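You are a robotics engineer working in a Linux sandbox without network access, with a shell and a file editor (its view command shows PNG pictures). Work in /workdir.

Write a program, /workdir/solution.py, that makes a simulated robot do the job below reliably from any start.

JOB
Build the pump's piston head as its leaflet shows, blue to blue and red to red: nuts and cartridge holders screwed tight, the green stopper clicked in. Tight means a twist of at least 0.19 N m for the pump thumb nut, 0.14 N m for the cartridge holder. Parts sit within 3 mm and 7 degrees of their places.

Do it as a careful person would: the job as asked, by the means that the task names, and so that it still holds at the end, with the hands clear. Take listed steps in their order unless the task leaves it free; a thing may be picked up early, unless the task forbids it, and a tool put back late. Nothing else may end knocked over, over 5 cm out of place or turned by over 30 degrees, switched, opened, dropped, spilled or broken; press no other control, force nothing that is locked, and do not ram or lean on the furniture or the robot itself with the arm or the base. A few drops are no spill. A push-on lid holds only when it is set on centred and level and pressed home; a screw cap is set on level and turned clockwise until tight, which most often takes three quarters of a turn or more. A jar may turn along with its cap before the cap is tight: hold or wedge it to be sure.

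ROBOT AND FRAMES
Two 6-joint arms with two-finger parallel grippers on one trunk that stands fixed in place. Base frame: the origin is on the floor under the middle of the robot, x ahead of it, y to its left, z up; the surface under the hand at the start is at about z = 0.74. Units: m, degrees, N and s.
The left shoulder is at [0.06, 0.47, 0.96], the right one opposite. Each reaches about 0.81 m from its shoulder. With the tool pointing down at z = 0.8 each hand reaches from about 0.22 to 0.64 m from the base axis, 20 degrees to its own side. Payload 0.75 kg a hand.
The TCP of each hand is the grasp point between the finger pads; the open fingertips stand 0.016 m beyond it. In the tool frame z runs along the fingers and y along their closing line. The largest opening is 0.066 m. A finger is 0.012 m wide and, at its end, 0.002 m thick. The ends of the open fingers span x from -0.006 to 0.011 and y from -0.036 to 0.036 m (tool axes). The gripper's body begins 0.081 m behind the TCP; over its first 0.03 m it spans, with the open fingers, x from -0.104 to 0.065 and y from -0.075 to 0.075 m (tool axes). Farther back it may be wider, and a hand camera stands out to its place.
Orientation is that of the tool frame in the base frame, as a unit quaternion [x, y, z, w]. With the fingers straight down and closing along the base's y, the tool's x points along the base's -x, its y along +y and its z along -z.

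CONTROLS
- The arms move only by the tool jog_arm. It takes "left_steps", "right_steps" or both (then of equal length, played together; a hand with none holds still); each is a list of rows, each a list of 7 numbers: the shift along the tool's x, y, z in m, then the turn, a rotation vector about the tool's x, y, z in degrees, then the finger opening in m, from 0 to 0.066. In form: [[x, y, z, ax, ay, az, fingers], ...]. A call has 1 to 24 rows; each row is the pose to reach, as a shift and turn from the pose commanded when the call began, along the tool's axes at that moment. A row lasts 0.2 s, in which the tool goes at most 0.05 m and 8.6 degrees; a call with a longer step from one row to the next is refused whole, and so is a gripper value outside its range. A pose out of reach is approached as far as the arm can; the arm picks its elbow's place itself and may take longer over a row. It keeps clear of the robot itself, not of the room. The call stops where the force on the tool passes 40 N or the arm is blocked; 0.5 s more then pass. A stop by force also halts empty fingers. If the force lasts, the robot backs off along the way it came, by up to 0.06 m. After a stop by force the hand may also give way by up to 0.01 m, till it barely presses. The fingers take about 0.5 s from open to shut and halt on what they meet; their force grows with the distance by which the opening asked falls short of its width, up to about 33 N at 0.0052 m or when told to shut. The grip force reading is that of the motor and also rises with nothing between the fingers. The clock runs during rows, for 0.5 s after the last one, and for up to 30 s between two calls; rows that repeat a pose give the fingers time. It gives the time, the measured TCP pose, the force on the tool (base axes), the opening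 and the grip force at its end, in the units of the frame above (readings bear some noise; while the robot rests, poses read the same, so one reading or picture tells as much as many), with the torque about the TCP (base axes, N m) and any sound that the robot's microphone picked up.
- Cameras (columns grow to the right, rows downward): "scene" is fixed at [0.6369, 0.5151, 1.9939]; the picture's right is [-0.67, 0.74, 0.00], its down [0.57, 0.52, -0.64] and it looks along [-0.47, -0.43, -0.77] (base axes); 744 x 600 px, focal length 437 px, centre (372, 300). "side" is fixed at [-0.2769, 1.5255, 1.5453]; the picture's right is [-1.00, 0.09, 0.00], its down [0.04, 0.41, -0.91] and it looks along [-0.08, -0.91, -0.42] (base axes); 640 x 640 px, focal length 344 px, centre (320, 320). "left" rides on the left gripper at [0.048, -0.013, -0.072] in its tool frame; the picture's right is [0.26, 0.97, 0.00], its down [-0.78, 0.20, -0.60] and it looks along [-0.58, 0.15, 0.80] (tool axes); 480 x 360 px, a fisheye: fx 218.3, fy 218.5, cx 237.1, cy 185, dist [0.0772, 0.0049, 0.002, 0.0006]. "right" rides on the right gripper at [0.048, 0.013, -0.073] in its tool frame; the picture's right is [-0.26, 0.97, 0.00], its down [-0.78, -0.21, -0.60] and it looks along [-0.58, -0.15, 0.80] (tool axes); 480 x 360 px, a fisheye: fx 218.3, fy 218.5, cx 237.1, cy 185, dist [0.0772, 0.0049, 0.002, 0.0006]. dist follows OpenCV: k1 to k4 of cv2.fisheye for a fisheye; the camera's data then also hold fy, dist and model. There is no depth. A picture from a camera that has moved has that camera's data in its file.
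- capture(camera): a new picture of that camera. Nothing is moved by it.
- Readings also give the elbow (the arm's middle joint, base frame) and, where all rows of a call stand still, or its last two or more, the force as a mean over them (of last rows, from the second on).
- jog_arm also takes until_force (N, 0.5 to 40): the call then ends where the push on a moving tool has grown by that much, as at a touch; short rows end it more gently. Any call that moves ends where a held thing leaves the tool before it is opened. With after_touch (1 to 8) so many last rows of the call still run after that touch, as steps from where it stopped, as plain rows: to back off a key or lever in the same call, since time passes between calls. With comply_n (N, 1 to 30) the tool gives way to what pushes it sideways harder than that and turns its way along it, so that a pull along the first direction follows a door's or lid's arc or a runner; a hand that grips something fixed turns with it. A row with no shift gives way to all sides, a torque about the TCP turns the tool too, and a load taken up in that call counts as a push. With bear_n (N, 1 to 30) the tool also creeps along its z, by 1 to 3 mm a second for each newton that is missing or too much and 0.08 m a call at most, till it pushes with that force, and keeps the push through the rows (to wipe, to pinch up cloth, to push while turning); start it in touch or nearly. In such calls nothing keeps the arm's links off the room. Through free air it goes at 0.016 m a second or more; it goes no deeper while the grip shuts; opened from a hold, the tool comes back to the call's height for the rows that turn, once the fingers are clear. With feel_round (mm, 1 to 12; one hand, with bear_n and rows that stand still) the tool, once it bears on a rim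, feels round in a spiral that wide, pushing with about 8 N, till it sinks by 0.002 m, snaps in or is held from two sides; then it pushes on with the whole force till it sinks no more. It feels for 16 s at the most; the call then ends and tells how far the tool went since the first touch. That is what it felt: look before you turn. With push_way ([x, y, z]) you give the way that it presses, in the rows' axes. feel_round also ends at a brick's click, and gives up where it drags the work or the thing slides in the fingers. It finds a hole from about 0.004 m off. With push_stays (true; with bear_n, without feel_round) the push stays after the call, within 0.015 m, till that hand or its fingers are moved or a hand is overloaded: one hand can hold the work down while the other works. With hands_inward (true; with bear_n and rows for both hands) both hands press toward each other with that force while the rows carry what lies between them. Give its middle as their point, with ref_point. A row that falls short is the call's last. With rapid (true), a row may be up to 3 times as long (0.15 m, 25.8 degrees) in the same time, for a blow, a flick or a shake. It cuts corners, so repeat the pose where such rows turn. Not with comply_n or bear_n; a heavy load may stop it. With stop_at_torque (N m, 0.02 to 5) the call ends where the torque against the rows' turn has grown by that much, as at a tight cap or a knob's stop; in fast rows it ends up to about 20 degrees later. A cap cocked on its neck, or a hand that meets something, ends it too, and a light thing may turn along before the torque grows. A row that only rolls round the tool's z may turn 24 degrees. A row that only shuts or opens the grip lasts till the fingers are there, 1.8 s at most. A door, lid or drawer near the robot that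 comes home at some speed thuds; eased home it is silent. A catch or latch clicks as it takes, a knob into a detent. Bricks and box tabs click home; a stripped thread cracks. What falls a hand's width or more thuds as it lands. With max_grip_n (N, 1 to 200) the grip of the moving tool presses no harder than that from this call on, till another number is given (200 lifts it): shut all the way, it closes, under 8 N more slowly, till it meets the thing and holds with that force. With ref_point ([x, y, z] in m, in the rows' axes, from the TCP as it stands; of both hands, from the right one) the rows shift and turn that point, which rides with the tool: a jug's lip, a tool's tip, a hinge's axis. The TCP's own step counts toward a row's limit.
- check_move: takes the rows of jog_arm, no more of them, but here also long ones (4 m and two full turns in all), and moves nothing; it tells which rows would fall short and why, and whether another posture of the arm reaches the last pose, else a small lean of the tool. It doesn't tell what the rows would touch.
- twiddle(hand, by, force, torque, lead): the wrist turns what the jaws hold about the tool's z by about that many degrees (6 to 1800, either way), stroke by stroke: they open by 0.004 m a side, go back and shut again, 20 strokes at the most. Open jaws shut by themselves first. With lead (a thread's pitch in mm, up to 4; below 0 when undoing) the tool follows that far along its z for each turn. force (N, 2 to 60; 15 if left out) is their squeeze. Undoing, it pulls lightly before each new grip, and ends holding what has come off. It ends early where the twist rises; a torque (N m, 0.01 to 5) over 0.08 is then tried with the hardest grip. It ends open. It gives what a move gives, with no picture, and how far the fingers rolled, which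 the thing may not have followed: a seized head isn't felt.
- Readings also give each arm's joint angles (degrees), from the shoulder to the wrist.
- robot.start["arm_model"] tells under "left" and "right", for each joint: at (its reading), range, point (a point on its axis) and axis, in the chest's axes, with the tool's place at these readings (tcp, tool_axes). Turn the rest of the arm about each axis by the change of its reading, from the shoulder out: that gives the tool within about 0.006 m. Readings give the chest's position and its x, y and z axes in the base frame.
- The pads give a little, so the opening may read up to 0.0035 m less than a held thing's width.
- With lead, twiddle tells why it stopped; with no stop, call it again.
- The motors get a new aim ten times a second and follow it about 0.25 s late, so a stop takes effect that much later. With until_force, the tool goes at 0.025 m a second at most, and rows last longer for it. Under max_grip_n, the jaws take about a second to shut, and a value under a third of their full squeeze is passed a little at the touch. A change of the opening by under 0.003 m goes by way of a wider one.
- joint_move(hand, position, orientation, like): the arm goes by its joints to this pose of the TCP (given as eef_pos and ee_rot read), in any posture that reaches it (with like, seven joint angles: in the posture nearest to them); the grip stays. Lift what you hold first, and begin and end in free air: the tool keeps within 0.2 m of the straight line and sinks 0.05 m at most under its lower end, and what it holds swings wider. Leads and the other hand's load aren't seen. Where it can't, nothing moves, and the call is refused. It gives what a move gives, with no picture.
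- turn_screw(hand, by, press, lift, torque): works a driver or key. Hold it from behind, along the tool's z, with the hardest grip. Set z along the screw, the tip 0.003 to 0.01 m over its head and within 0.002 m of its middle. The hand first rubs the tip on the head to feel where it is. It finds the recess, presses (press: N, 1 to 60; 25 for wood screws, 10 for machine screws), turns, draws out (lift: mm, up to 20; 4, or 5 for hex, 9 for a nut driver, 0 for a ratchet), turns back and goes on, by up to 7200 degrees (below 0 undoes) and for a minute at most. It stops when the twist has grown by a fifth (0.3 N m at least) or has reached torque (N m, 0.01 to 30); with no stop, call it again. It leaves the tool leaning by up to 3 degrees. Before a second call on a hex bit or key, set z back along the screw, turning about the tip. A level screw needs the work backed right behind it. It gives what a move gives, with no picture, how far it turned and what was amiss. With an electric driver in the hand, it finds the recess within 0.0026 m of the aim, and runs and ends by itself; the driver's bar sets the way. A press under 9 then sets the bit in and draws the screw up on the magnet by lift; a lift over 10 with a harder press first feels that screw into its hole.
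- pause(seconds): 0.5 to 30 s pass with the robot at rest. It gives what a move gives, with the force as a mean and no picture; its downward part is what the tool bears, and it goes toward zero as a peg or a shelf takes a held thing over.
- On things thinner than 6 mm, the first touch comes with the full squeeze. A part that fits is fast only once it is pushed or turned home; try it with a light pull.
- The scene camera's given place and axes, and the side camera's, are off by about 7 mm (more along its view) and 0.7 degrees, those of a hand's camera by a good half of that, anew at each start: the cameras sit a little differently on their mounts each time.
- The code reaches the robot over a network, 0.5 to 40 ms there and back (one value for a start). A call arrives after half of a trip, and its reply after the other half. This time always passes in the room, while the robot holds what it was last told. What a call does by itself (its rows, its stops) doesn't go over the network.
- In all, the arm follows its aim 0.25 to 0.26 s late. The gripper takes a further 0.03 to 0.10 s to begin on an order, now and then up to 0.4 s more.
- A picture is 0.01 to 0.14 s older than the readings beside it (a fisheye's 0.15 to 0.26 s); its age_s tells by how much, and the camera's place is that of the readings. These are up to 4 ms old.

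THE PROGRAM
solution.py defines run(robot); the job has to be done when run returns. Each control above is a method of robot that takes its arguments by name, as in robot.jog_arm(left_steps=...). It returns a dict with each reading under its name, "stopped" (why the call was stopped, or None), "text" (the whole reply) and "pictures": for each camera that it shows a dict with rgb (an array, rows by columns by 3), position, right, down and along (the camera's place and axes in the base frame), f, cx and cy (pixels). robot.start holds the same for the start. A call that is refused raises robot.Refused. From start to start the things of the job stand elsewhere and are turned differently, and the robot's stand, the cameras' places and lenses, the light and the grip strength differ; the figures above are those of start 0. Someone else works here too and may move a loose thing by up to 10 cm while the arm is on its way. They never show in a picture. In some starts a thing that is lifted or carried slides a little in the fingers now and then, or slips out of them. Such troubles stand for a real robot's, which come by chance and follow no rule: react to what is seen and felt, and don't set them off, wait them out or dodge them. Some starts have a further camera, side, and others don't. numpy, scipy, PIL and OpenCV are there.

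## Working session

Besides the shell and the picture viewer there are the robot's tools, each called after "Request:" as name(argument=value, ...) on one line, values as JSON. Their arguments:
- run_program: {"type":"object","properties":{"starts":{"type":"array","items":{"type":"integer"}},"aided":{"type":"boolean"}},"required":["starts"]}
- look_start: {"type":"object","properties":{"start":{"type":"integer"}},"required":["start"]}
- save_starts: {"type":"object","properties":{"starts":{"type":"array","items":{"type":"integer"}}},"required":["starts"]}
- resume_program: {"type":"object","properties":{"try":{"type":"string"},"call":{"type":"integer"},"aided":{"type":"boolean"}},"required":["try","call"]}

Start 0 reads:
time_s: 0.0
left_eef_pos: [0.3323, 0.2549, 1.1023]
left_ee_rot: [-0.001, 1.0, 0.003, -0.004]
left_contact_force: [0.7, 0.5, -0.7]
left_ft_torque: [0.04, 0.01, 0.01]
left_grip_width: 0.066
left_grasp_force: 0.1
left_joint angles: [38.3, -1.4, 0.0, 83.7, 0.0, 98.4, 38.3]
left_elbow: [0.101, 0.4379, 1.261]
right_eef_pos: [0.2874, -0.0372, 1.0518]
right_ee_rot: [-0.002, 1.0, -0.006, -0.003]
right_contact_force: [-0.2, -0.8, -0.6]
right_ft_torque: [0.05, 0.0, 0.02]
right_grip_width: 0.066
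right_grasp_force: 0.2
right_joint angles: [62.3, 28.9, 0.0, 50.0, 0.0, 101.8, 62.1]
right_elbow: [0.1519, -0.295, 1.194]
chest position: [-0.0, -0.0001, 0.9601]
chest axes: [[1.0, 0.0004, 0.0], [-0.0004, 1.0, 0.0], [0.0, 0.0, 1.0]]
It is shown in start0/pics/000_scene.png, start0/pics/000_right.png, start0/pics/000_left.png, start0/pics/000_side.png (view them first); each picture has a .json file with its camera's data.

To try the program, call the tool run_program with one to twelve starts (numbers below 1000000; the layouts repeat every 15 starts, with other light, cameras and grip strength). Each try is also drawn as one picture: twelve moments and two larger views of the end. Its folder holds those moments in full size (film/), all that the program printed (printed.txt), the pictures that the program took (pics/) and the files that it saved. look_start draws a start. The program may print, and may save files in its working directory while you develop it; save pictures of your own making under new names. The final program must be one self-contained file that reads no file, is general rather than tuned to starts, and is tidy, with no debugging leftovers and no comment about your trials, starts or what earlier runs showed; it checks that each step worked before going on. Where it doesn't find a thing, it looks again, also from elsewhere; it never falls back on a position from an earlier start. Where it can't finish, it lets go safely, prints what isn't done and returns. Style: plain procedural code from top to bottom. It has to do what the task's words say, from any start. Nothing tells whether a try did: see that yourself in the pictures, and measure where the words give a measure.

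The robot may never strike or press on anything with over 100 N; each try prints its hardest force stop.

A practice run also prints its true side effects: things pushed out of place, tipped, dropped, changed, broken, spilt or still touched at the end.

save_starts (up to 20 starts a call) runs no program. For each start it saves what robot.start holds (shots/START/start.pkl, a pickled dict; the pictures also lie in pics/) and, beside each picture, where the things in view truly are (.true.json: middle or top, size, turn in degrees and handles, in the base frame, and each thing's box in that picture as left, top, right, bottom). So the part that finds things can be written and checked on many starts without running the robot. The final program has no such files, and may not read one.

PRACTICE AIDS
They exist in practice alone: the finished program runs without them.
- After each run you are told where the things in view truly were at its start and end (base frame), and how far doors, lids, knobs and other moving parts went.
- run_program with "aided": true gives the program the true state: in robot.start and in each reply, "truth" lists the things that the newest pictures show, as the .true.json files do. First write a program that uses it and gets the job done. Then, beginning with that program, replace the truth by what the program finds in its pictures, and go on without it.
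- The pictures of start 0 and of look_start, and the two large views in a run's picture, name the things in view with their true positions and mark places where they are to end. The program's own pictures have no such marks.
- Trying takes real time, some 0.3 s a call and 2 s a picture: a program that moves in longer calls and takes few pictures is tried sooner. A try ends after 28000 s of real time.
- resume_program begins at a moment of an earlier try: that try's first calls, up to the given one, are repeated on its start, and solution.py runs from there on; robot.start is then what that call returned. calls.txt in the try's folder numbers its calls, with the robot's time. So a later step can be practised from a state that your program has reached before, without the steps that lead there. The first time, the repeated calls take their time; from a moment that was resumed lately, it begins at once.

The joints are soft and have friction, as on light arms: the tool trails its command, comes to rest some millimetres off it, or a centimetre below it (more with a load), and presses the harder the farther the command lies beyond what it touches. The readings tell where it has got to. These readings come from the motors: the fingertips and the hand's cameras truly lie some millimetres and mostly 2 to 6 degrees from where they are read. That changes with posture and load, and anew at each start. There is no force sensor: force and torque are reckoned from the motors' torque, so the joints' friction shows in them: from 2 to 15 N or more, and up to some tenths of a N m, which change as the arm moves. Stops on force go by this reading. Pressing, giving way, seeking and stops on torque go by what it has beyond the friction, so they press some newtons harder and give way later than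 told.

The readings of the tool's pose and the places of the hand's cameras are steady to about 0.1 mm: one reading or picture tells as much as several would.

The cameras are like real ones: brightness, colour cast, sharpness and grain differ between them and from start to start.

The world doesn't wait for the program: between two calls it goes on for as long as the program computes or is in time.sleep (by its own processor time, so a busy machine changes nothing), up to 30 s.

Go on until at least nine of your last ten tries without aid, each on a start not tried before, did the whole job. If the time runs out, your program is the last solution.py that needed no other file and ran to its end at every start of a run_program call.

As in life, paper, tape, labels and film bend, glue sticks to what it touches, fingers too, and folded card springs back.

```bash
cd /workdir; ls -laR . | head -50; for f in start0/pics/*.json; do echo $f; cat $f; echo; done; nproc; free -g; python3 -V; pip list 2>/dev/null
```

```text
.:
total 16
drwxr-xr-x  4 agent agent 4096 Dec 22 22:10 .
drwxr-xr-x 22 root  root  4096 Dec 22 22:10 ..
drwxr-xr-x  2 agent agent 4096 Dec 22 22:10 pics
drwxr-xr-x  3 agent agent 4096 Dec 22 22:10 start0

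./pics:
total 8
drwxr-xr-x 2 agent agent 4096 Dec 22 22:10 .
drwxr-xr-x 4 agent agent 4096 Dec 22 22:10 ..

./start0:
total 12
drwxr-xr-x 3 agent agent 4096 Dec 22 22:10 .
drwxr-xr-x 4 agent agent 4096 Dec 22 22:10 ..
drwxr-xr-x 2 agent agent 4096 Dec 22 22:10 pics

./start0/pics:
total 1920
drwxr-xr-x 2 agent agent   4096 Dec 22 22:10 .
drwxr-xr-x 3 agent agent   4096 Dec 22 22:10 ..
-rw-r--r-- 1 agent agent    270 Jan  1  1970 000_left.json
-rw-r--r-- 1 agent agent 259200 Jan  1  1970 000_left.png
-rw-r--r-- 1 agent agent    275 Jan  1  1970 000_right.json
-rw-r--r-- 1 agent agent 281832 Jan  1  1970 000_right.png
-rw-r--r-- 1 agent agent    196 Jan  1  1970 000_scene.json
-rw-r--r-- 1 agent agent 801758 Jan  1  1970 000_scene.png
-rw-r--r-- 1 agent agent    198 Jan  1  1970 000_side.json
-rw-r--r-- 1 agent agent 592266 Jan  1  1970 000_side.png
start0/pics/000_left.json
{"position": [0.2849, 0.2423, 1.1754], "right": [-0.2565, 0.9665, 0.007], "down": [0.7801, 0.2027, 0.5918], "along": [0.5706, 0.1574, -0.806], "f": 218.3, "cx": 237.1, "cy": 185.0, "fy": 218.5, "dist": [0.0772, 0.0049, 0.002, 0.0006], "model": "fisheye", "age_s": 0.189}
start0/pics/000_right.json
{"position": [0.2393, -0.0243, 1.1246], "right": [0.2535, 0.9672, -0.0147], "down": [0.7802, -0.1954, 0.5942], "along": [0.5719, -0.1621, -0.8042], "f": 218.3, "cx": 237.1, "cy": 185.0, "fy": 218.5, "dist": [0.0772, 0.0049, 0.002, 0.0006], "model": "fisheye", "age_s": 0.197}
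start0/pics/000_scene.json
{"position": [0.6369, 0.5151, 1.9939], "right": [-0.6723, 0.7402, 0.0], "down": [0.5691, 0.5168, -0.6396], "along": [-0.4734, -0.43, -0.7687], "f": 437.3, "cx": 372.0, "cy": 300.0, "age_s": 0.061}
start0/pics/000_side.json
{"position": [-0.2769, 1.5255, 1.5453], "right": [-0.9962, 0.0867, 0.0], "down": [0.0361, 0.415, -0.9091], "along": [-0.0788, -0.9057, -0.4166], "f": 343.5, "cx": 320.0, "cy": 320.0, "age_s": 0.098}
2
               total        used        free      shared  buff/cache   available
Mem:               3           0           3           0           0           3
Swap:              0           0           0
Python 3.13.15
```

View /workdir/start0/pics/000_scene.png

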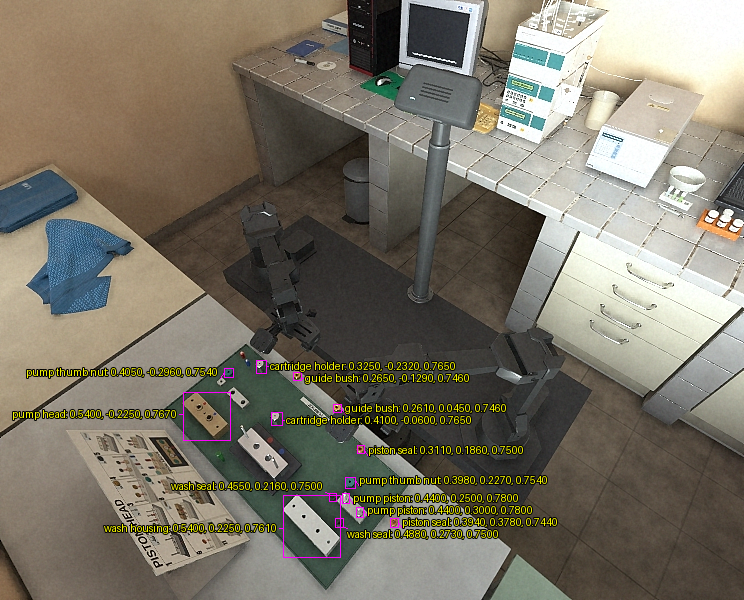

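View /workdir/start0/pics/000_right.png

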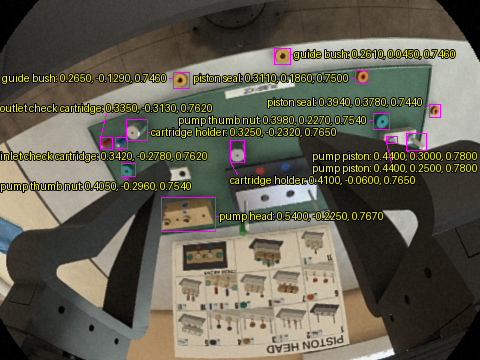

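View /workdir/start0/pics/000_left.png

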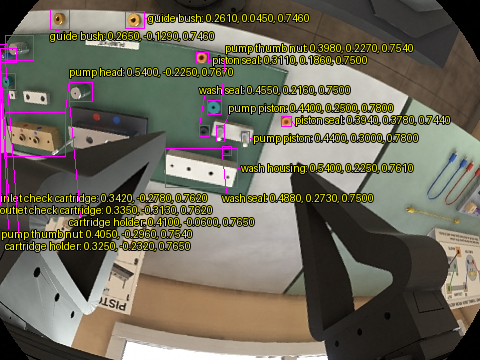

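View /workdir/start0/pics/000_side.png

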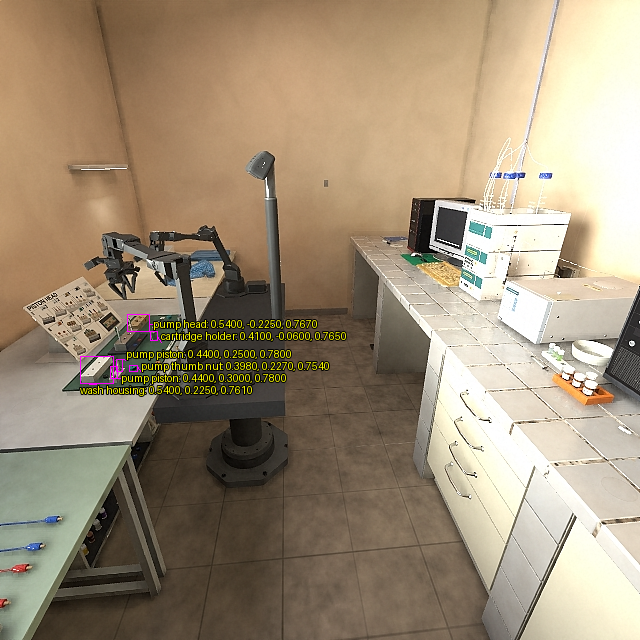

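Request:
save_starts(starts=[0,1,2,3,4,5,6,7,8,9,10,11,12,13,14])

```text
shots/0: start.pkl, pics/000_scene.true.json, pics/000_right.true.json, pics/000_left.true.json, pics/000_side.true.json
shots/1: start.pkl, pics/000_scene.true.json, pics/000_right.true.json, pics/000_left.true.json, pics/000_side.true.json
shots/2: start.pkl, pics/000_scene.true.json, pics/000_right.true.json, pics/000_left.true.json, pics/000_side.true.json
shots/3: start.pkl, pics/000_scene.true.json, pics/000_right.true.json, pics/000_left.true.json, pics/000_side.true.json
shots/4: start.pkl, pics/000_scene.true.json, pics/000_right.true.json, pics/000_left.true.json, pics/000_side.true.json
shots/5: start.pkl, pics/000_scene.true.json, pics/000_right.true.json, pics/000_left.true.json, pics/000_side.true.json
shots/6: start.pkl, pics/000_scene.true.json, pics/000_right.true.json, pics/000_left.true.json, pics/000_side.true.json
shots/7: start.pkl, pics/000_scene.true.json, pics/000_right.true.json, pics/000_left.true.json, pics/000_side.true.json
shots/8: start.pkl, pics/000_scene.true.json, pics/000_right.true.json, pics/000_left.true.json, pics/000_side.true.json
shots/9: start.pkl, pics/000_scene.true.json, pics/000_right.true.json, pics/000_left.true.json, pics/000_side.true.json
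shots/10: start.pkl, pics/000_scene.true.json, pics/000_right.true.json, pics/000_left.true.json, pics/000_side.true.json
shots/11: start.pkl, pics/000_scene.true.json, pics/000_right.true.json, pics/000_left.true.json, pics/000_side.true.json
shots/12: start.pkl, pics/000_scene.true.json, pics/000_right.true.json, pics/000_left.true.json, pics/000_side.true.json
shots/13: start.pkl, pics/000_scene.true.json, pics/000_right.true.json, pics/000_left.true.json, pics/000_side.true.json
shots/14: start.pkl, pics/000_scene.true.json, pics/000_right.true.json, pics/000_left.true.json, pics/000_side.true.json
```

```bash
cd /workdir; ls -R shots/0; for f in shots/0/pics/*.true.json; do echo $f; cat $f; echo; done; python3 -c "
import pickle,numpy as np
d=pickle.load(open('shots/0/start.pkl','rb'))
for k,v in d.items():
    if k=='pictures':
        for c,p in v.items(): print(c,{a:(b.shape if hasattr(b,'shape') else b) for a,b in p.items()})
    else: print(k,repr(v))
import cv2,scipy,PIL; print(cv2.__version__,scipy.__version__,np.__version__)
"; python3 -c "import torch"; python3 -c "import matplotlib"; python3 -c "import sklearn"; which gcc g++ cc; python3 -c "help('modules')" 2>/dev/null | tail -80
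```

```text
shots/0:
pics
start.pkl

shots/0/pics:
000_left.json
000_left.png
000_left.true.json
000_right.json
000_right.png
000_right.true.json
000_scene.json
000_scene.png
000_scene.true.json
000_side.json
000_side.png
000_side.true.json
shots/0/pics/000_left.true.json
{"time_s": 0.0, "things": [{"name": "pump piston", "centre": [0.44, 0.3, 0.78], "size": [0.016, 0.016, 0.068], "yaw": -90.0, "tilt": 0, "foot_top_z": [0.746, 0.814], "box": [241, 131, 249, 147]}, {"name": "guide bush", "centre": [0.261, 0.045, 0.746], "size": [0.024, 0.024, 0.012], "yaw": -16.0, "tilt": 0, "foot_top_z": [0.74, 0.752], "box": [125, 11, 144, 28]}, {"name": "wash seal", "centre": [0.455, 0.216, 0.75], "size": [0.02, 0.02, 0.009], "yaw": 18.0, "tilt": 0, "foot_top_z": [0.746, 0.755], "box": [199, 125, 209, 136]}, {"name": "piston seal", "centre": [0.394, 0.378, 0.744], "size": [0.02, 0.02, 0.009], "yaw": -123.0, "tilt": 0, "foot_top_z": [0.74, 0.749], "box": [281, 116, 291, 126]}, {"name": "pump piston", "centre": [0.44, 0.25, 0.78], "size": [0.016, 0.016, 0.068], "yaw": -90.0, "tilt": 0, "foot_top_z": [0.746, 0.814], "box": [216, 125, 224, 141]}, {"name": "guide bush", "centre": [0.265, -0.129, 0.746], "size": [0.024, 0.024, 0.012], "yaw": -71.0, "tilt": 0, "foot_top_z": [0.74, 0.752], "box": [50, 9, 69, 29]}, {"name": "wash seal", "centre": [0.488, 0.273, 0.75], "size": [0.02, 0.02, 0.009], "yaw": -80.0, "tilt": 0, "foot_top_z": [0.746, 0.755], "box": [222, 146, 231, 155]}, {"name": "piston seal", "centre": [0.311, 0.186, 0.75], "size": [0.02, 0.02, 0.009], "yaw": 64.0, "tilt": 0, "foot_top_z": [0.746, 0.755], "box": [196, 52, 208, 63]}, {"name": "wash housing", "centre": [0.54, 0.225, 0.761], "size": [0.156, 0.05, 0.03], "yaw": -90.0, "tilt": 0, "foot_top_z": [0.746, 0.776], "box": [165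, 148, 237, 187]}, {"name": "pump head", "centre": [0.54, -0.225, 0.767], "size": [0.156, 0.05, 0.042], "yaw": -90.0, "tilt": 0, "foot_top_z": [0.746, 0.788], "box": [5, 112, 65, 156]}, {"name": "inlet check cartridge", "centre": [0.342, -0.278, 0.762], "size": [0.012, 0.012, 0.032], "yaw": -88.0, "tilt": 0, "foot_top_z": [0.746, 0.778], "box": [0, 48, 16, 62]}, {"name": "outlet check cartridge", "centre": [0.335, -0.313, 0.762], "size": [0.012, 0.012, 0.032], "yaw": 106.0, "tilt": 0, "foot_top_z": [0.746, 0.778], "box": [-10, 44, 7, 59]}, {"name": "pump thumb nut", "centre": [0.398, 0.227, 0.754], "size": [0.026, 0.026, 0.017], "yaw": -95.0, "tilt": 0, "foot_top_z": [0.746, 0.763], "box": [207, 100, 221, 114]}, {"name": "cartridge holder", "centre": [0.41, -0.06, 0.765], "size": [0.026, 0.026, 0.038], "yaw": 156.0, "tilt": 0, "foot_top_z": [0.746, 0.784], "box": [69, 82, 92, 101]}, {"name": "pump thumb nut", "centre": [0.405, -0.296, 0.754], "size": [0.026, 0.026, 0.017], "yaw": 26.0, "tilt": 0, "foot_top_z": [0.746, 0.763], "box": [1, 73, 15, 89]}, {"name": "cartridge holder", "centre": [0.325, -0.232, 0.765], "size": [0.026, 0.026, 0.038], "yaw": -51.0, "tilt": 0, "foot_top_z": [0.746, 0.784], "box": [5, 35, 33, 60]}]}
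shots/0/pics/000_right.true.json
{"time_s": 0.0, "things": [{"name": "pump piston", "centre": [0.44, 0.3, 0.78], "size": [0.016, 0.016, 0.068], "yaw": -90.0, "tilt": 0, "foot_top_z": [0.746, 0.814], "box": [406, 133, 426, 150]}, {"name": "guide bush", "centre": [0.261, 0.045, 0.746], "size": [0.024, 0.024, 0.012], "yaw": -16.0, "tilt": 0, "foot_top_z": [0.74, 0.752], "box": [274, 48, 290, 64]}, {"name": "wash seal", "centre": [0.455, 0.216, 0.75], "size": [0.02, 0.02, 0.009], "yaw": 18.0, "tilt": 0, "foot_top_z": [0.746, 0.755]}, {"name": "piston seal", "centre": [0.394, 0.378, 0.744], "size": [0.02, 0.02, 0.009], "yaw": -123.0, "tilt": 0, "foot_top_z": [0.74, 0.749], "box": [429, 104, 440, 117]}, {"name": "pump piston", "centre": [0.44, 0.25, 0.78], "size": [0.016, 0.016, 0.068], "yaw": -90.0, "tilt": 0, "foot_top_z": [0.746, 0.814], "box": [386, 136, 397, 143]}, {"name": "guide bush", "centre": [0.265, -0.129, 0.746], "size": [0.024, 0.024, 0.012], "yaw": -71.0, "tilt": 0, "foot_top_z": [0.74, 0.752], "box": [173, 72, 189, 88]}, {"name": "wash seal", "centre": [0.488, 0.273, 0.75], "size": [0.02, 0.02, 0.009], "yaw": -80.0, "tilt": 0, "foot_top_z": [0.746, 0.755]}, {"name": "piston seal", "centre": [0.311, 0.186, 0.75], "size": [0.02, 0.02, 0.009], "yaw": 64.0, "tilt": 0, "foot_top_z": [0.746, 0.755], "box": [355, 70, 369, 83]}, {"name": "wash housing", "centre": [0.54, 0.225, 0.761], "size": [0.156, 0.05, 0.03], "yaw": -90.0, "tilt": 0, "foot_top_z": [0.746, 0.776]}, {"name": "pump head", "centre": [0.54, -0.225, 0.767], "size": [0.156, 0.05, 0.042], "yaw": -90.0, "tilt": 0, "foot_top_z": [0.746, 0.788], "box": [161, 197, 215, 231]}, {"name": "inlet check cartridge", "centre": [0.342, -0.278, 0.762], "size": [0.012, 0.012, 0.032], "yaw": -88.0, "tilt": 0, "foot_top_z":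 [0.746, 0.778], "box": [115, 137, 127, 148]}, {"name": "outlet check cartridge", "centre": [0.335, -0.313, 0.762], "size": [0.012, 0.012, 0.032], "yaw": 106.0, "tilt": 0, "foot_top_z": [0.746, 0.778], "box": [100, 137, 112, 149]}, {"name": "pump thumb nut", "centre": [0.398, 0.227, 0.754], "size": [0.026, 0.026, 0.017], "yaw": -95.0, "tilt": 0, "foot_top_z": [0.746, 0.763], "box": [373, 113, 389, 129]}, {"name": "cartridge holder", "centre": [0.41, -0.06, 0.765], "size": [0.026, 0.026, 0.038], "yaw": 156.0, "tilt": 0, "foot_top_z": [0.746, 0.784], "box": [230, 140, 244, 162]}, {"name": "pump thumb nut", "centre": [0.405, -0.296, 0.754], "size": [0.026, 0.026, 0.017], "yaw": 26.0, "tilt": 0, "foot_top_z": [0.746, 0.763], "box": [121, 163, 135, 176]}, {"name": "cartridge holder", "centre": [0.325, -0.232, 0.765], "size": [0.026, 0.026, 0.038], "yaw": -51.0, "tilt": 0, "foot_top_z": [0.746, 0.784], "box": [126, 119, 147, 140]}]}
shots/0/pics/000_scene.true.json
{"time_s": 0.0, "things": [{"name": "pump piston", "centre": [0.44, 0.3, 0.78], "size": [0.016, 0.016, 0.068], "yaw": -90.0, "tilt": 0, "foot_top_z": [0.746, 0.814], "box": [356, 507, 363, 517]}, {"name": "guide bush", "centre": [0.261, 0.045, 0.746], "size": [0.024, 0.024, 0.012], "yaw": -16.0, "tilt": 0, "foot_top_z": [0.74, 0.752], "box": [333, 404, 341, 412]}, {"name": "wash seal", "centre": [0.455, 0.216, 0.75], "size": [0.02, 0.02, 0.009], "yaw": 18.0, "tilt": 0, "foot_top_z": [0.746, 0.755], "box": [329, 493, 336, 501]}, {"name": "piston seal", "centre": [0.394, 0.378, 0.744], "size": [0.02, 0.02, 0.009], "yaw": -123.0, "tilt": 0, "foot_top_z": [0.74, 0.749], "box": [390, 518, 398, 527]}, {"name": "pump piston", "centre": [0.44, 0.25, 0.78], "size": [0.016, 0.016, 0.068], "yaw": -90.0, "tilt": 0, "foot_top_z":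 [0.746, 0.814], "box": [342, 493, 349, 503]}, {"name": "guide bush", "centre": [0.265, -0.129, 0.746], "size": [0.024, 0.024, 0.012], "yaw": -71.0, "tilt": 0, "foot_top_z": [0.74, 0.752], "box": [293, 372, 301, 380]}, {"name": "wash seal", "centre": [0.488, 0.273, 0.75], "size": [0.02, 0.02, 0.009], "yaw": -80.0, "tilt": 0, "foot_top_z": [0.746, 0.755], "box": [335, 518, 343, 527]}, {"name": "piston seal", "centre": [0.311, 0.186, 0.75], "size": [0.02, 0.02, 0.009], "yaw": 64.0, "tilt": 0, "foot_top_z": [0.746, 0.755], "box": [357, 445, 364, 453]}, {"name": "wash housing", "centre": [0.54, 0.225, 0.761], "size": [0.156, 0.05, 0.03], "yaw": -90.0, "tilt": 0, "foot_top_z": [0.746, 0.776], "box": [283, 495, 340, 557]}, {"name": "pump head", "centre": [0.54, -0.225, 0.767], "size": [0.156, 0.05, 0.042], "yaw": -90.0, "tilt": 0, "foot_top_z": [0.746, 0.788], "box": [183, 392, 230, 440]}, {"name": "inlet check cartridge", "centre": [0.342, -0.278, 0.762], "size": [0.012, 0.012, 0.032], "yaw": -88.0, "tilt": 0, "foot_top_z": [0.746, 0.778]}, {"name": "outlet check cartridge", "centre": [0.335, -0.313, 0.762], "size": [0.012, 0.012, 0.032], "yaw": 106.0, "tilt": 0, "foot_top_z": [0.746, 0.778]}, {"name": "pump thumb nut", "centre": [0.398, 0.227, 0.754], "size": [0.026, 0.026, 0.017], "yaw": -95.0, "tilt": 0, "foot_top_z": [0.746, 0.763], "box": [345, 477, 355, 488]}, {"name": "cartridge holder", "centre": [0.41, -0.06, 0.765], "size": [0.026, 0.026, 0.038], "yaw": 156.0, "tilt": 0, "foot_top_z": [0.746, 0.784], "box": [271, 412, 282, 425]}, {"name": "pump thumb nut", "centre": [0.405, -0.296, 0.754], "size": [0.026, 0.026, 0.017], "yaw": 26.0, "tilt": 0, "foot_top_z": [0.746, 0.763], "box": [224, 368, 233, 377]}, {"name": "cartridge holder", "centre": [0.325, -0.232, 0.765], "size":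 [0.026, 0.026, 0.038], "yaw": -51.0, "tilt": 0, "foot_top_z": [0.746, 0.784], "box": [256, 360, 266, 373]}]}
shots/0/pics/000_side.true.json
{"time_s": 0.0, "things": [{"name": "pump piston", "centre": [0.44, 0.3, 0.78], "size": [0.016, 0.016, 0.068], "yaw": -90.0, "tilt": 0, "foot_top_z": [0.746, 0.814], "box": [110, 366, 117, 378]}, {"name": "guide bush", "centre": [0.261, 0.045, 0.746], "size": [0.024, 0.024, 0.012], "yaw": -16.0, "tilt": 0, "foot_top_z": [0.74, 0.752]}, {"name": "wash seal", "centre": [0.455, 0.216, 0.75], "size": [0.02, 0.02, 0.009], "yaw": 18.0, "tilt": 0, "foot_top_z": [0.746, 0.755]}, {"name": "piston seal", "centre": [0.394, 0.378, 0.744], "size": [0.02, 0.02, 0.009], "yaw": -123.0, "tilt": 0, "foot_top_z": [0.74, 0.749]}, {"name": "pump piston", "centre": [0.44, 0.25, 0.78], "size": [0.016, 0.016, 0.068], "yaw": -90.0, "tilt": 0, "foot_top_z": [0.746, 0.814], "box": [116, 359, 122, 371]}, {"name": "guide bush", "centre": [0.265, -0.129, 0.746], "size": [0.024, 0.024, 0.012], "yaw": -71.0, "tilt": 0, "foot_top_z": [0.74, 0.752]}, {"name": "wash seal", "centre": [0.488, 0.273, 0.75], "size": [0.02, 0.02, 0.009], "yaw": -80.0, "tilt": 0, "foot_top_z": [0.746, 0.755]}, {"name": "piston seal", "centre": [0.311, 0.186, 0.75], "size": [0.02, 0.02, 0.009], "yaw": 64.0, "tilt": 0, "foot_top_z": [0.746, 0.755]}, {"name": "wash housing", "centre": [0.54, 0.225, 0.761], "size": [0.156, 0.05, 0.03], "yaw": -90.0, "tilt": 0, "foot_top_z": [0.746, 0.776], "box": [80, 356, 113, 383]}, {"name": "pump head", "centre": [0.54, -0.225, 0.767], "size": [0.156, 0.05, 0.042], "yaw": -90.0, "tilt": 0, "foot_top_z": [0.746, 0.788], "box": [127, 314, 149, 331]}, {"name": "inlet check cartridge", "centre": [0.342, -0.278, 0.762], "size": [0.012, 0.012, 0.032], "yaw": -88.0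, "tilt": 0, "foot_top_z": [0.746, 0.778]}, {"name": "outlet check cartridge", "centre": [0.335, -0.313, 0.762], "size": [0.012, 0.012, 0.032], "yaw": 106.0, "tilt": 0, "foot_top_z": [0.746, 0.778]}, {"name": "pump thumb nut", "centre": [0.398, 0.227, 0.754], "size": [0.026, 0.026, 0.017], "yaw": -95.0, "tilt": 0, "foot_top_z": [0.746, 0.763], "box": [129, 365, 137, 371]}, {"name": "cartridge holder", "centre": [0.41, -0.06, 0.765], "size": [0.026, 0.026, 0.038], "yaw": 156.0, "tilt": 0, "foot_top_z": [0.746, 0.784], "box": [150, 331, 157, 340]}, {"name": "pump thumb nut", "centre": [0.405, -0.296, 0.754], "size": [0.026, 0.026, 0.017], "yaw": 26.0, "tilt": 0, "foot_top_z": [0.746, 0.763]}, {"name": "cartridge holder", "centre": [0.325, -0.232, 0.765], "size": [0.026, 0.026, 0.038], "yaw": -51.0, "tilt": 0, "foot_top_z": [0.746, 0.784]}]}
stopped None
text 'time_s: 0.0\nleft_eef_pos: [0.3323, 0.2549, 1.1023]\nleft_ee_rot: [-0.001, 1.0, 0.003, -0.004]\nleft_contact_force: [0.7, 0.5, -0.7]\nleft_ft_torque: [0.04, 0.01, 0.01]\nleft_grip_width: 0.066\nleft_grasp_force: 0.1\nleft_joint angles: [38.3, -1.4, 0.0, 83.7, 0.0, 98.4, 38.3]\nleft_elbow: [0.101, 0.4379, 1.261]\nright_eef_pos: [0.2874, -0.0372, 1.0518]\nright_ee_rot: [-0.002, 1.0, -0.006, -0.003]\nright_contact_force: [-0.2, -0.8, -0.6]\nright_ft_torque: [0.05, 0.0, 0.02]\nright_grip_width: 0.066\nright_grasp_force: 0.2\nright_joint angles: [62.3, 28.9, 0.0, 50.0, 0.0, 101.8, 62.1]\nright_elbow: [0.1519, -0.295, 1.194]\nchest position: [-0.0, -0.0001, 0.9601]\nchest axes: [[1.0, 0.0004, 0.0], [-0.0004, 1.0, 0.0], [0.0, 0.0, 1.0]]'
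time_s 0.0
left_eef_pos [0.3323, 0.2549, 1.1023]
left_ee_rot [-0.001, 1.0, 0.003, -0.004]
left_contact_force [0.7, 0.5, -0.7]
left_ft_torque [0.04, 0.01, 0.01]
left_grip_width 0.066
left_grasp_force 0.1
left_joint angles [38.3, -1.4, 0.0, 83.7, 0.0, 98.4, 38.3]
left_elbow [0.101, 0.4379, 1.261]
right_eef_pos [0.2874, -0.0372, 1.0518]
right_ee_rot [-0.002, 1.0, -0.006, -0.003]
right_contact_force [-0.2, -0.8, -0.6]
right_ft_torque [0.05, 0.0, 0.02]
right_grip_width 0.066
right_grasp_force 0.2
right_joint angles [62.3, 28.9, 0.0, 50.0, 0.0, 101.8, 62.1]
right_elbow [0.1519, -0.295, 1.194]
chest position [-0.0, -0.0001, 0.9601]
chest axes [[1.0, 0.0004, 0.0], [-0.0004, 1.0, 0.0], [0.0, 0.0, 1.0]]
scene {'position': (3,), 'right': (3,), 'down': (3,), 'along': (3,), 'f': 437.3, 'cx': 372.0, 'cy': 300.0, 'age_s': 0.061, 'rgb': (600, 744, 3)}
right {'position': (3,), 'right': (3,), 'down': (3,), 'along': (3,), 'f': 218.3, 'cx': 237.1, 'cy': 185.0, 'fy': 218.5, 'dist': (4,), 'model': 'fisheye', 'age_s': 0.197, 'rgb': (360, 480, 3)}
left {'position': (3,), 'right': (3,), 'down': (3,), 'along': (3,), 'f': 218.3, 'cx': 237.1, 'cy': 185.0, 'fy': 218.5, 'dist': (4,), 'model': 'fisheye', 'age_s': 0.189, 'rgb': (360, 480, 3)}
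side {'position': (3,), 'right': (3,), 'down': (3,), 'along': (3,), 'f': 343.5, 'cx': 320.0, 'cy': 320.0, 'age_s': 0.098, 'rgb': (640, 640, 3)}
arm_model {'left': {'at': [38.3, -1.44, 0.01, 83.66, -0.05, 98.36, 38.29], 'range': [[-175.0, 175.0], [-104.0, 70.0], [0.0, 0.0], [2.0, 178.0], [-175.0, 175.0], [-105.0, 126.0], [-175.0, 175.0]], 'point': [[0.06, 0.47, -0.048], [0.06, 0.47, 0.0], [0.06, 0.47, 0.0], [0.1008, 0.4378, 0.3014], [0.2563, 0.3149, 0.3285], [0.3341, 0.2535, 0.342], [0.3333, 0.2543, 0.2373]], 'axis': [[0.0, 0.0, -1.0], [0.6198, 0.7847, 0.0], [0.0, 0.0, 0.0], [0.6198, 0.7847, 0.0], [-0.7775, 0.6141, -0.1354], [0.6197, 0.7848, 0.0008], [0.0075, -0.0069, 0.9999]], 'slides': [False, False, False, False, False, False, False], 'tcp': [0.3326, 0.2549, 0.1423], 'tool_axes': [[-1.0, -0.0007, 0.0067], [-0.0007, 1.0, 0.0069], [-0.0067, 0.0069, -1.0]]}, 'right': {'at': [62.29, 28.9, 0.0, 50.03, 0.01, 101.85, 62.1], 'range': [[-175.0, 175.0], [-104.0, 70.0], [0.0, 0.0], [2.0, 178.0], [-175.0, 175.0], [-105.0, 126.0], [-175.0, 175.0]], 'point': [[0.06, -0.47, -0.0481], [0.06, -0.47, 0.0], [0.06, -0.47, 0.0], [0.1517, -0.2955, 0.2338], [0.243, -0.1217, 0.2722], [0.2886, -0.0348, 0.2914], [0.2879, -0.0361, 0.1867]], 'axis': [[0.0, 0.0, 1.0], [-0.8853, 0.4651, 0.0], [0.0, 0.0, 0.0], [-0.8853, 0.4651, 0.0], [0.4564, 0.8688, 0.192], [-0.8853, 0.465, 0.0002], [-0.0065, -0.0119, -0.9999]], 'slides': [False, False, False, False, False, False, False], 'tcp': [0.2874, -0.0372, 0.0917], 'tool_axes': [[-1.0, -0.0025, 0.0058], [-0.0025, 0.9999, -0.0119], [-0.0057, -0.0119, -0.9999]]}}
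4.12.0 1.16.1 2.3.5
__future__          _string             fileinput           resource
__hello__           _strptime           fnmatch             rlcompleter
__phello__          _struct             fractions           robot_link
_abc                _suggestions        fsspec              runpy
_aix_support        _symtable           ftplib              sched
_android_support    _sysconfig          functools           scipy
_apple_support      _sysconfigdata__linux_x86_64-linux-gnu gc                  secrets
_ast                _testbuffer         genericpath         select
_asyncio            _testcapi           getopt              selectors
_bisect             _testclinic         getpass             shelve
_blake2             _testclinic_limited gettext             shlex
_bz2                _testexternalinspection glfw                shutil
_codecs             _testimportmultiple glob                signal
_codecs_cn          _testinternalcapi   graphlib            site
_codecs_hk          _testlimitedcapi    grp                 smtplib
_codecs_iso2022     _testmultiphase     gzip                socket
_codecs_jp          _testsinglephase    hashlib             socketserver
_codecs_kr          _thread             heapq               sqlite3
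_codecs_tw          _threading_local    hmac                sre_compile
_collections        _tokenize           html                sre_constants
_collections_abc    _tracemalloc        http                sre_parse
_colorize           _typing             idlelib             ssl
_compat_pickle      _uuid               imaplib             stat
_compression        _warnings           importlib           statistics
_contextvars        _weakref            importlib_resources string
_csv                _weakrefset         inspect             stringprep
_ctypes             _xxtestfuzz         io                  struct
_ctypes_test        _zoneinfo           ipaddress           subprocess
_curses             abc                 itertools           symtable
_curses_panel       absl                json                sys
_datetime           antigravity         keyword             sysconfig
_dbm                argparse            linecache           syslog
_decimal            array               locale              tabnanny
_elementtree        ast                 logging             tarfile
_functools          asyncio             lzma                tempfile
_gdbm               atexit              mailbox             termios
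_hashlib            base64              marshal             test
_heapq              bdb                 math                textwrap
_imp                binascii            mimetypes           this
_interpchannels     bisect              mmap                threading
_interpqueues       builtins            modulefinder        time
_interpreters       bz2                 mujoco              timeit
_io                 cProfile            multiprocessing     tkinter
_ios_support        calendar            netrc               token
_json               cmath               ntpath              tokenize
_locale             cmd                 nturl2path          tomllib
_lsprof             code                numbers             trace
_lzma               codecs              numpy               traceback
_markupbase         codeop              opcode              tracemalloc
_md5                collections         operator            tty
_multibytecodec     colorsys            optparse            turtle
_multiprocessing    compileall          os                  turtledemo
_opcode             concurrent          pathlib             types
_opcode_metadata    configparser        pdb                 typing
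_operator           contextlib          pickle              typing_extensions
_osx_support        contextvars         pickletools         unicodedata
_pickle             copy                pkgutil             unittest
_posixshmem         copyreg             platform            urllib
_posixsubprocess    csv                 plistlib            uuid
_py_abc             ctypes              poplib              venv
_pydatetime         curses              posix               warnings
_pydecimal          cv2                 posixpath           wave
_pyio               dataclasses         pprint              weakref
_pylong             datetime            profile             webbrowser
_pyrepl             dbm                 pstats              wsgiref
_queue              decimal             pty                 xml
_random             difflib             pwd                 xmlrpc
_sha1               dis                 py_compile          xxlimited
_sha2               doctest             pyclbr              xxlimited_35
_sha3               email               pydoc               xxsubtype
_signal             encodings           pydoc_data          zipapp
_sitebuiltins       ensurepip           pyexpat             zipfile
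_socket             enum                queue               zipimport
_sqlite3            errno               quopri              zipp
_sre                etils               random              zlib
_ssl                faulthandler        re                  zoneinfo

Enter any module name to get more help.  Or, type "modules spam" to search
for modules whose name or summary contain the string "spam".
Traceback (most recent call last):
  File "<string>", line 1, in <module>
    import torch
ModuleNotFoundError: No module named 'torch'
Traceback (most recent call last):
  File "<string>", line 1, in <module>
    import matplotlib
ModuleNotFoundError: No module named 'matplotlib'
Traceback (most recent call last):
  File "<string>", line 1, in <module>
    import sklearn
ModuleNotFoundError: No module named 'sklearn'
which: no gcc in (/usr/local/sbin:/usr/local/bin:/usr/sbin:/usr/bin:/sbin:/bin)
which: no g++ in (/usr/local/sbin:/usr/local/bin:/usr/sbin:/usr/bin:/sbin:/bin)
which: no cc in (/usr/local/sbin:/usr/local/bin:/usr/sbin:/usr/bin:/sbin:/bin)
```

```bash
cd /workdir; python3 -c "
import json,pickle
for s in range(15):
    t=json.load(open(f'shots/{s}/pics/000_scene.true.json'))
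    d=pickle.load(open(f'shots/{s}/start.pkl','rb'))
    print('==',s,d['left_eef_pos'],d['right_eef_pos'],d['chest position'],d['chest axes'][0],d['arm_model']['left']['point'][1],d['scene']['position'],d['scene']['f'],d['scene']['rgb'].shape,'side' in d, d['left']['f'],d['left']['rgb'].shape,d['left'].get('model'))
    for th in sorted(t['things'],key=lambda x:x['name']):
        print('  ',th['name'],th['centre'],th['yaw'],th['tilt'],end=';')
    print()
"
```

```text
Traceback (most recent call last):
  File "<string>", line 6, in <module>
    print('==',s,d['left_eef_pos'],d['right_eef_pos'],d['chest position'],d['chest axes'][0],d['arm_model']['left']['point'][1],d['scene']['position'],d['scene']['f'],d['scene']['rgb'].shape,'side' in d, d['left']['f'],d['left']['rgb'].shape,d['left'].get('model'))
                                                                                                                                ~^^^^^^^^^
KeyError: 'scene'
```

```bash
cd /workdir; mkdir -p v; python3 -c "
import cv2,numpy as np
a=cv2.imread('shots/0/pics/000_right.png'); cv2.imwrite('v/a.png',cv2.resize(a,None,fx=3,fy=3,interpolation=cv2.INTER_CUBIC))
a=cv2.imread('shots/0/pics/000_scene.png')[330:600,50:420]; cv2.imwrite('v/b.png',cv2.resize(a,None,fx=4,fy=4,interpolation=cv2.INTER_CUBIC))
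"
```

```text
(no output)
```

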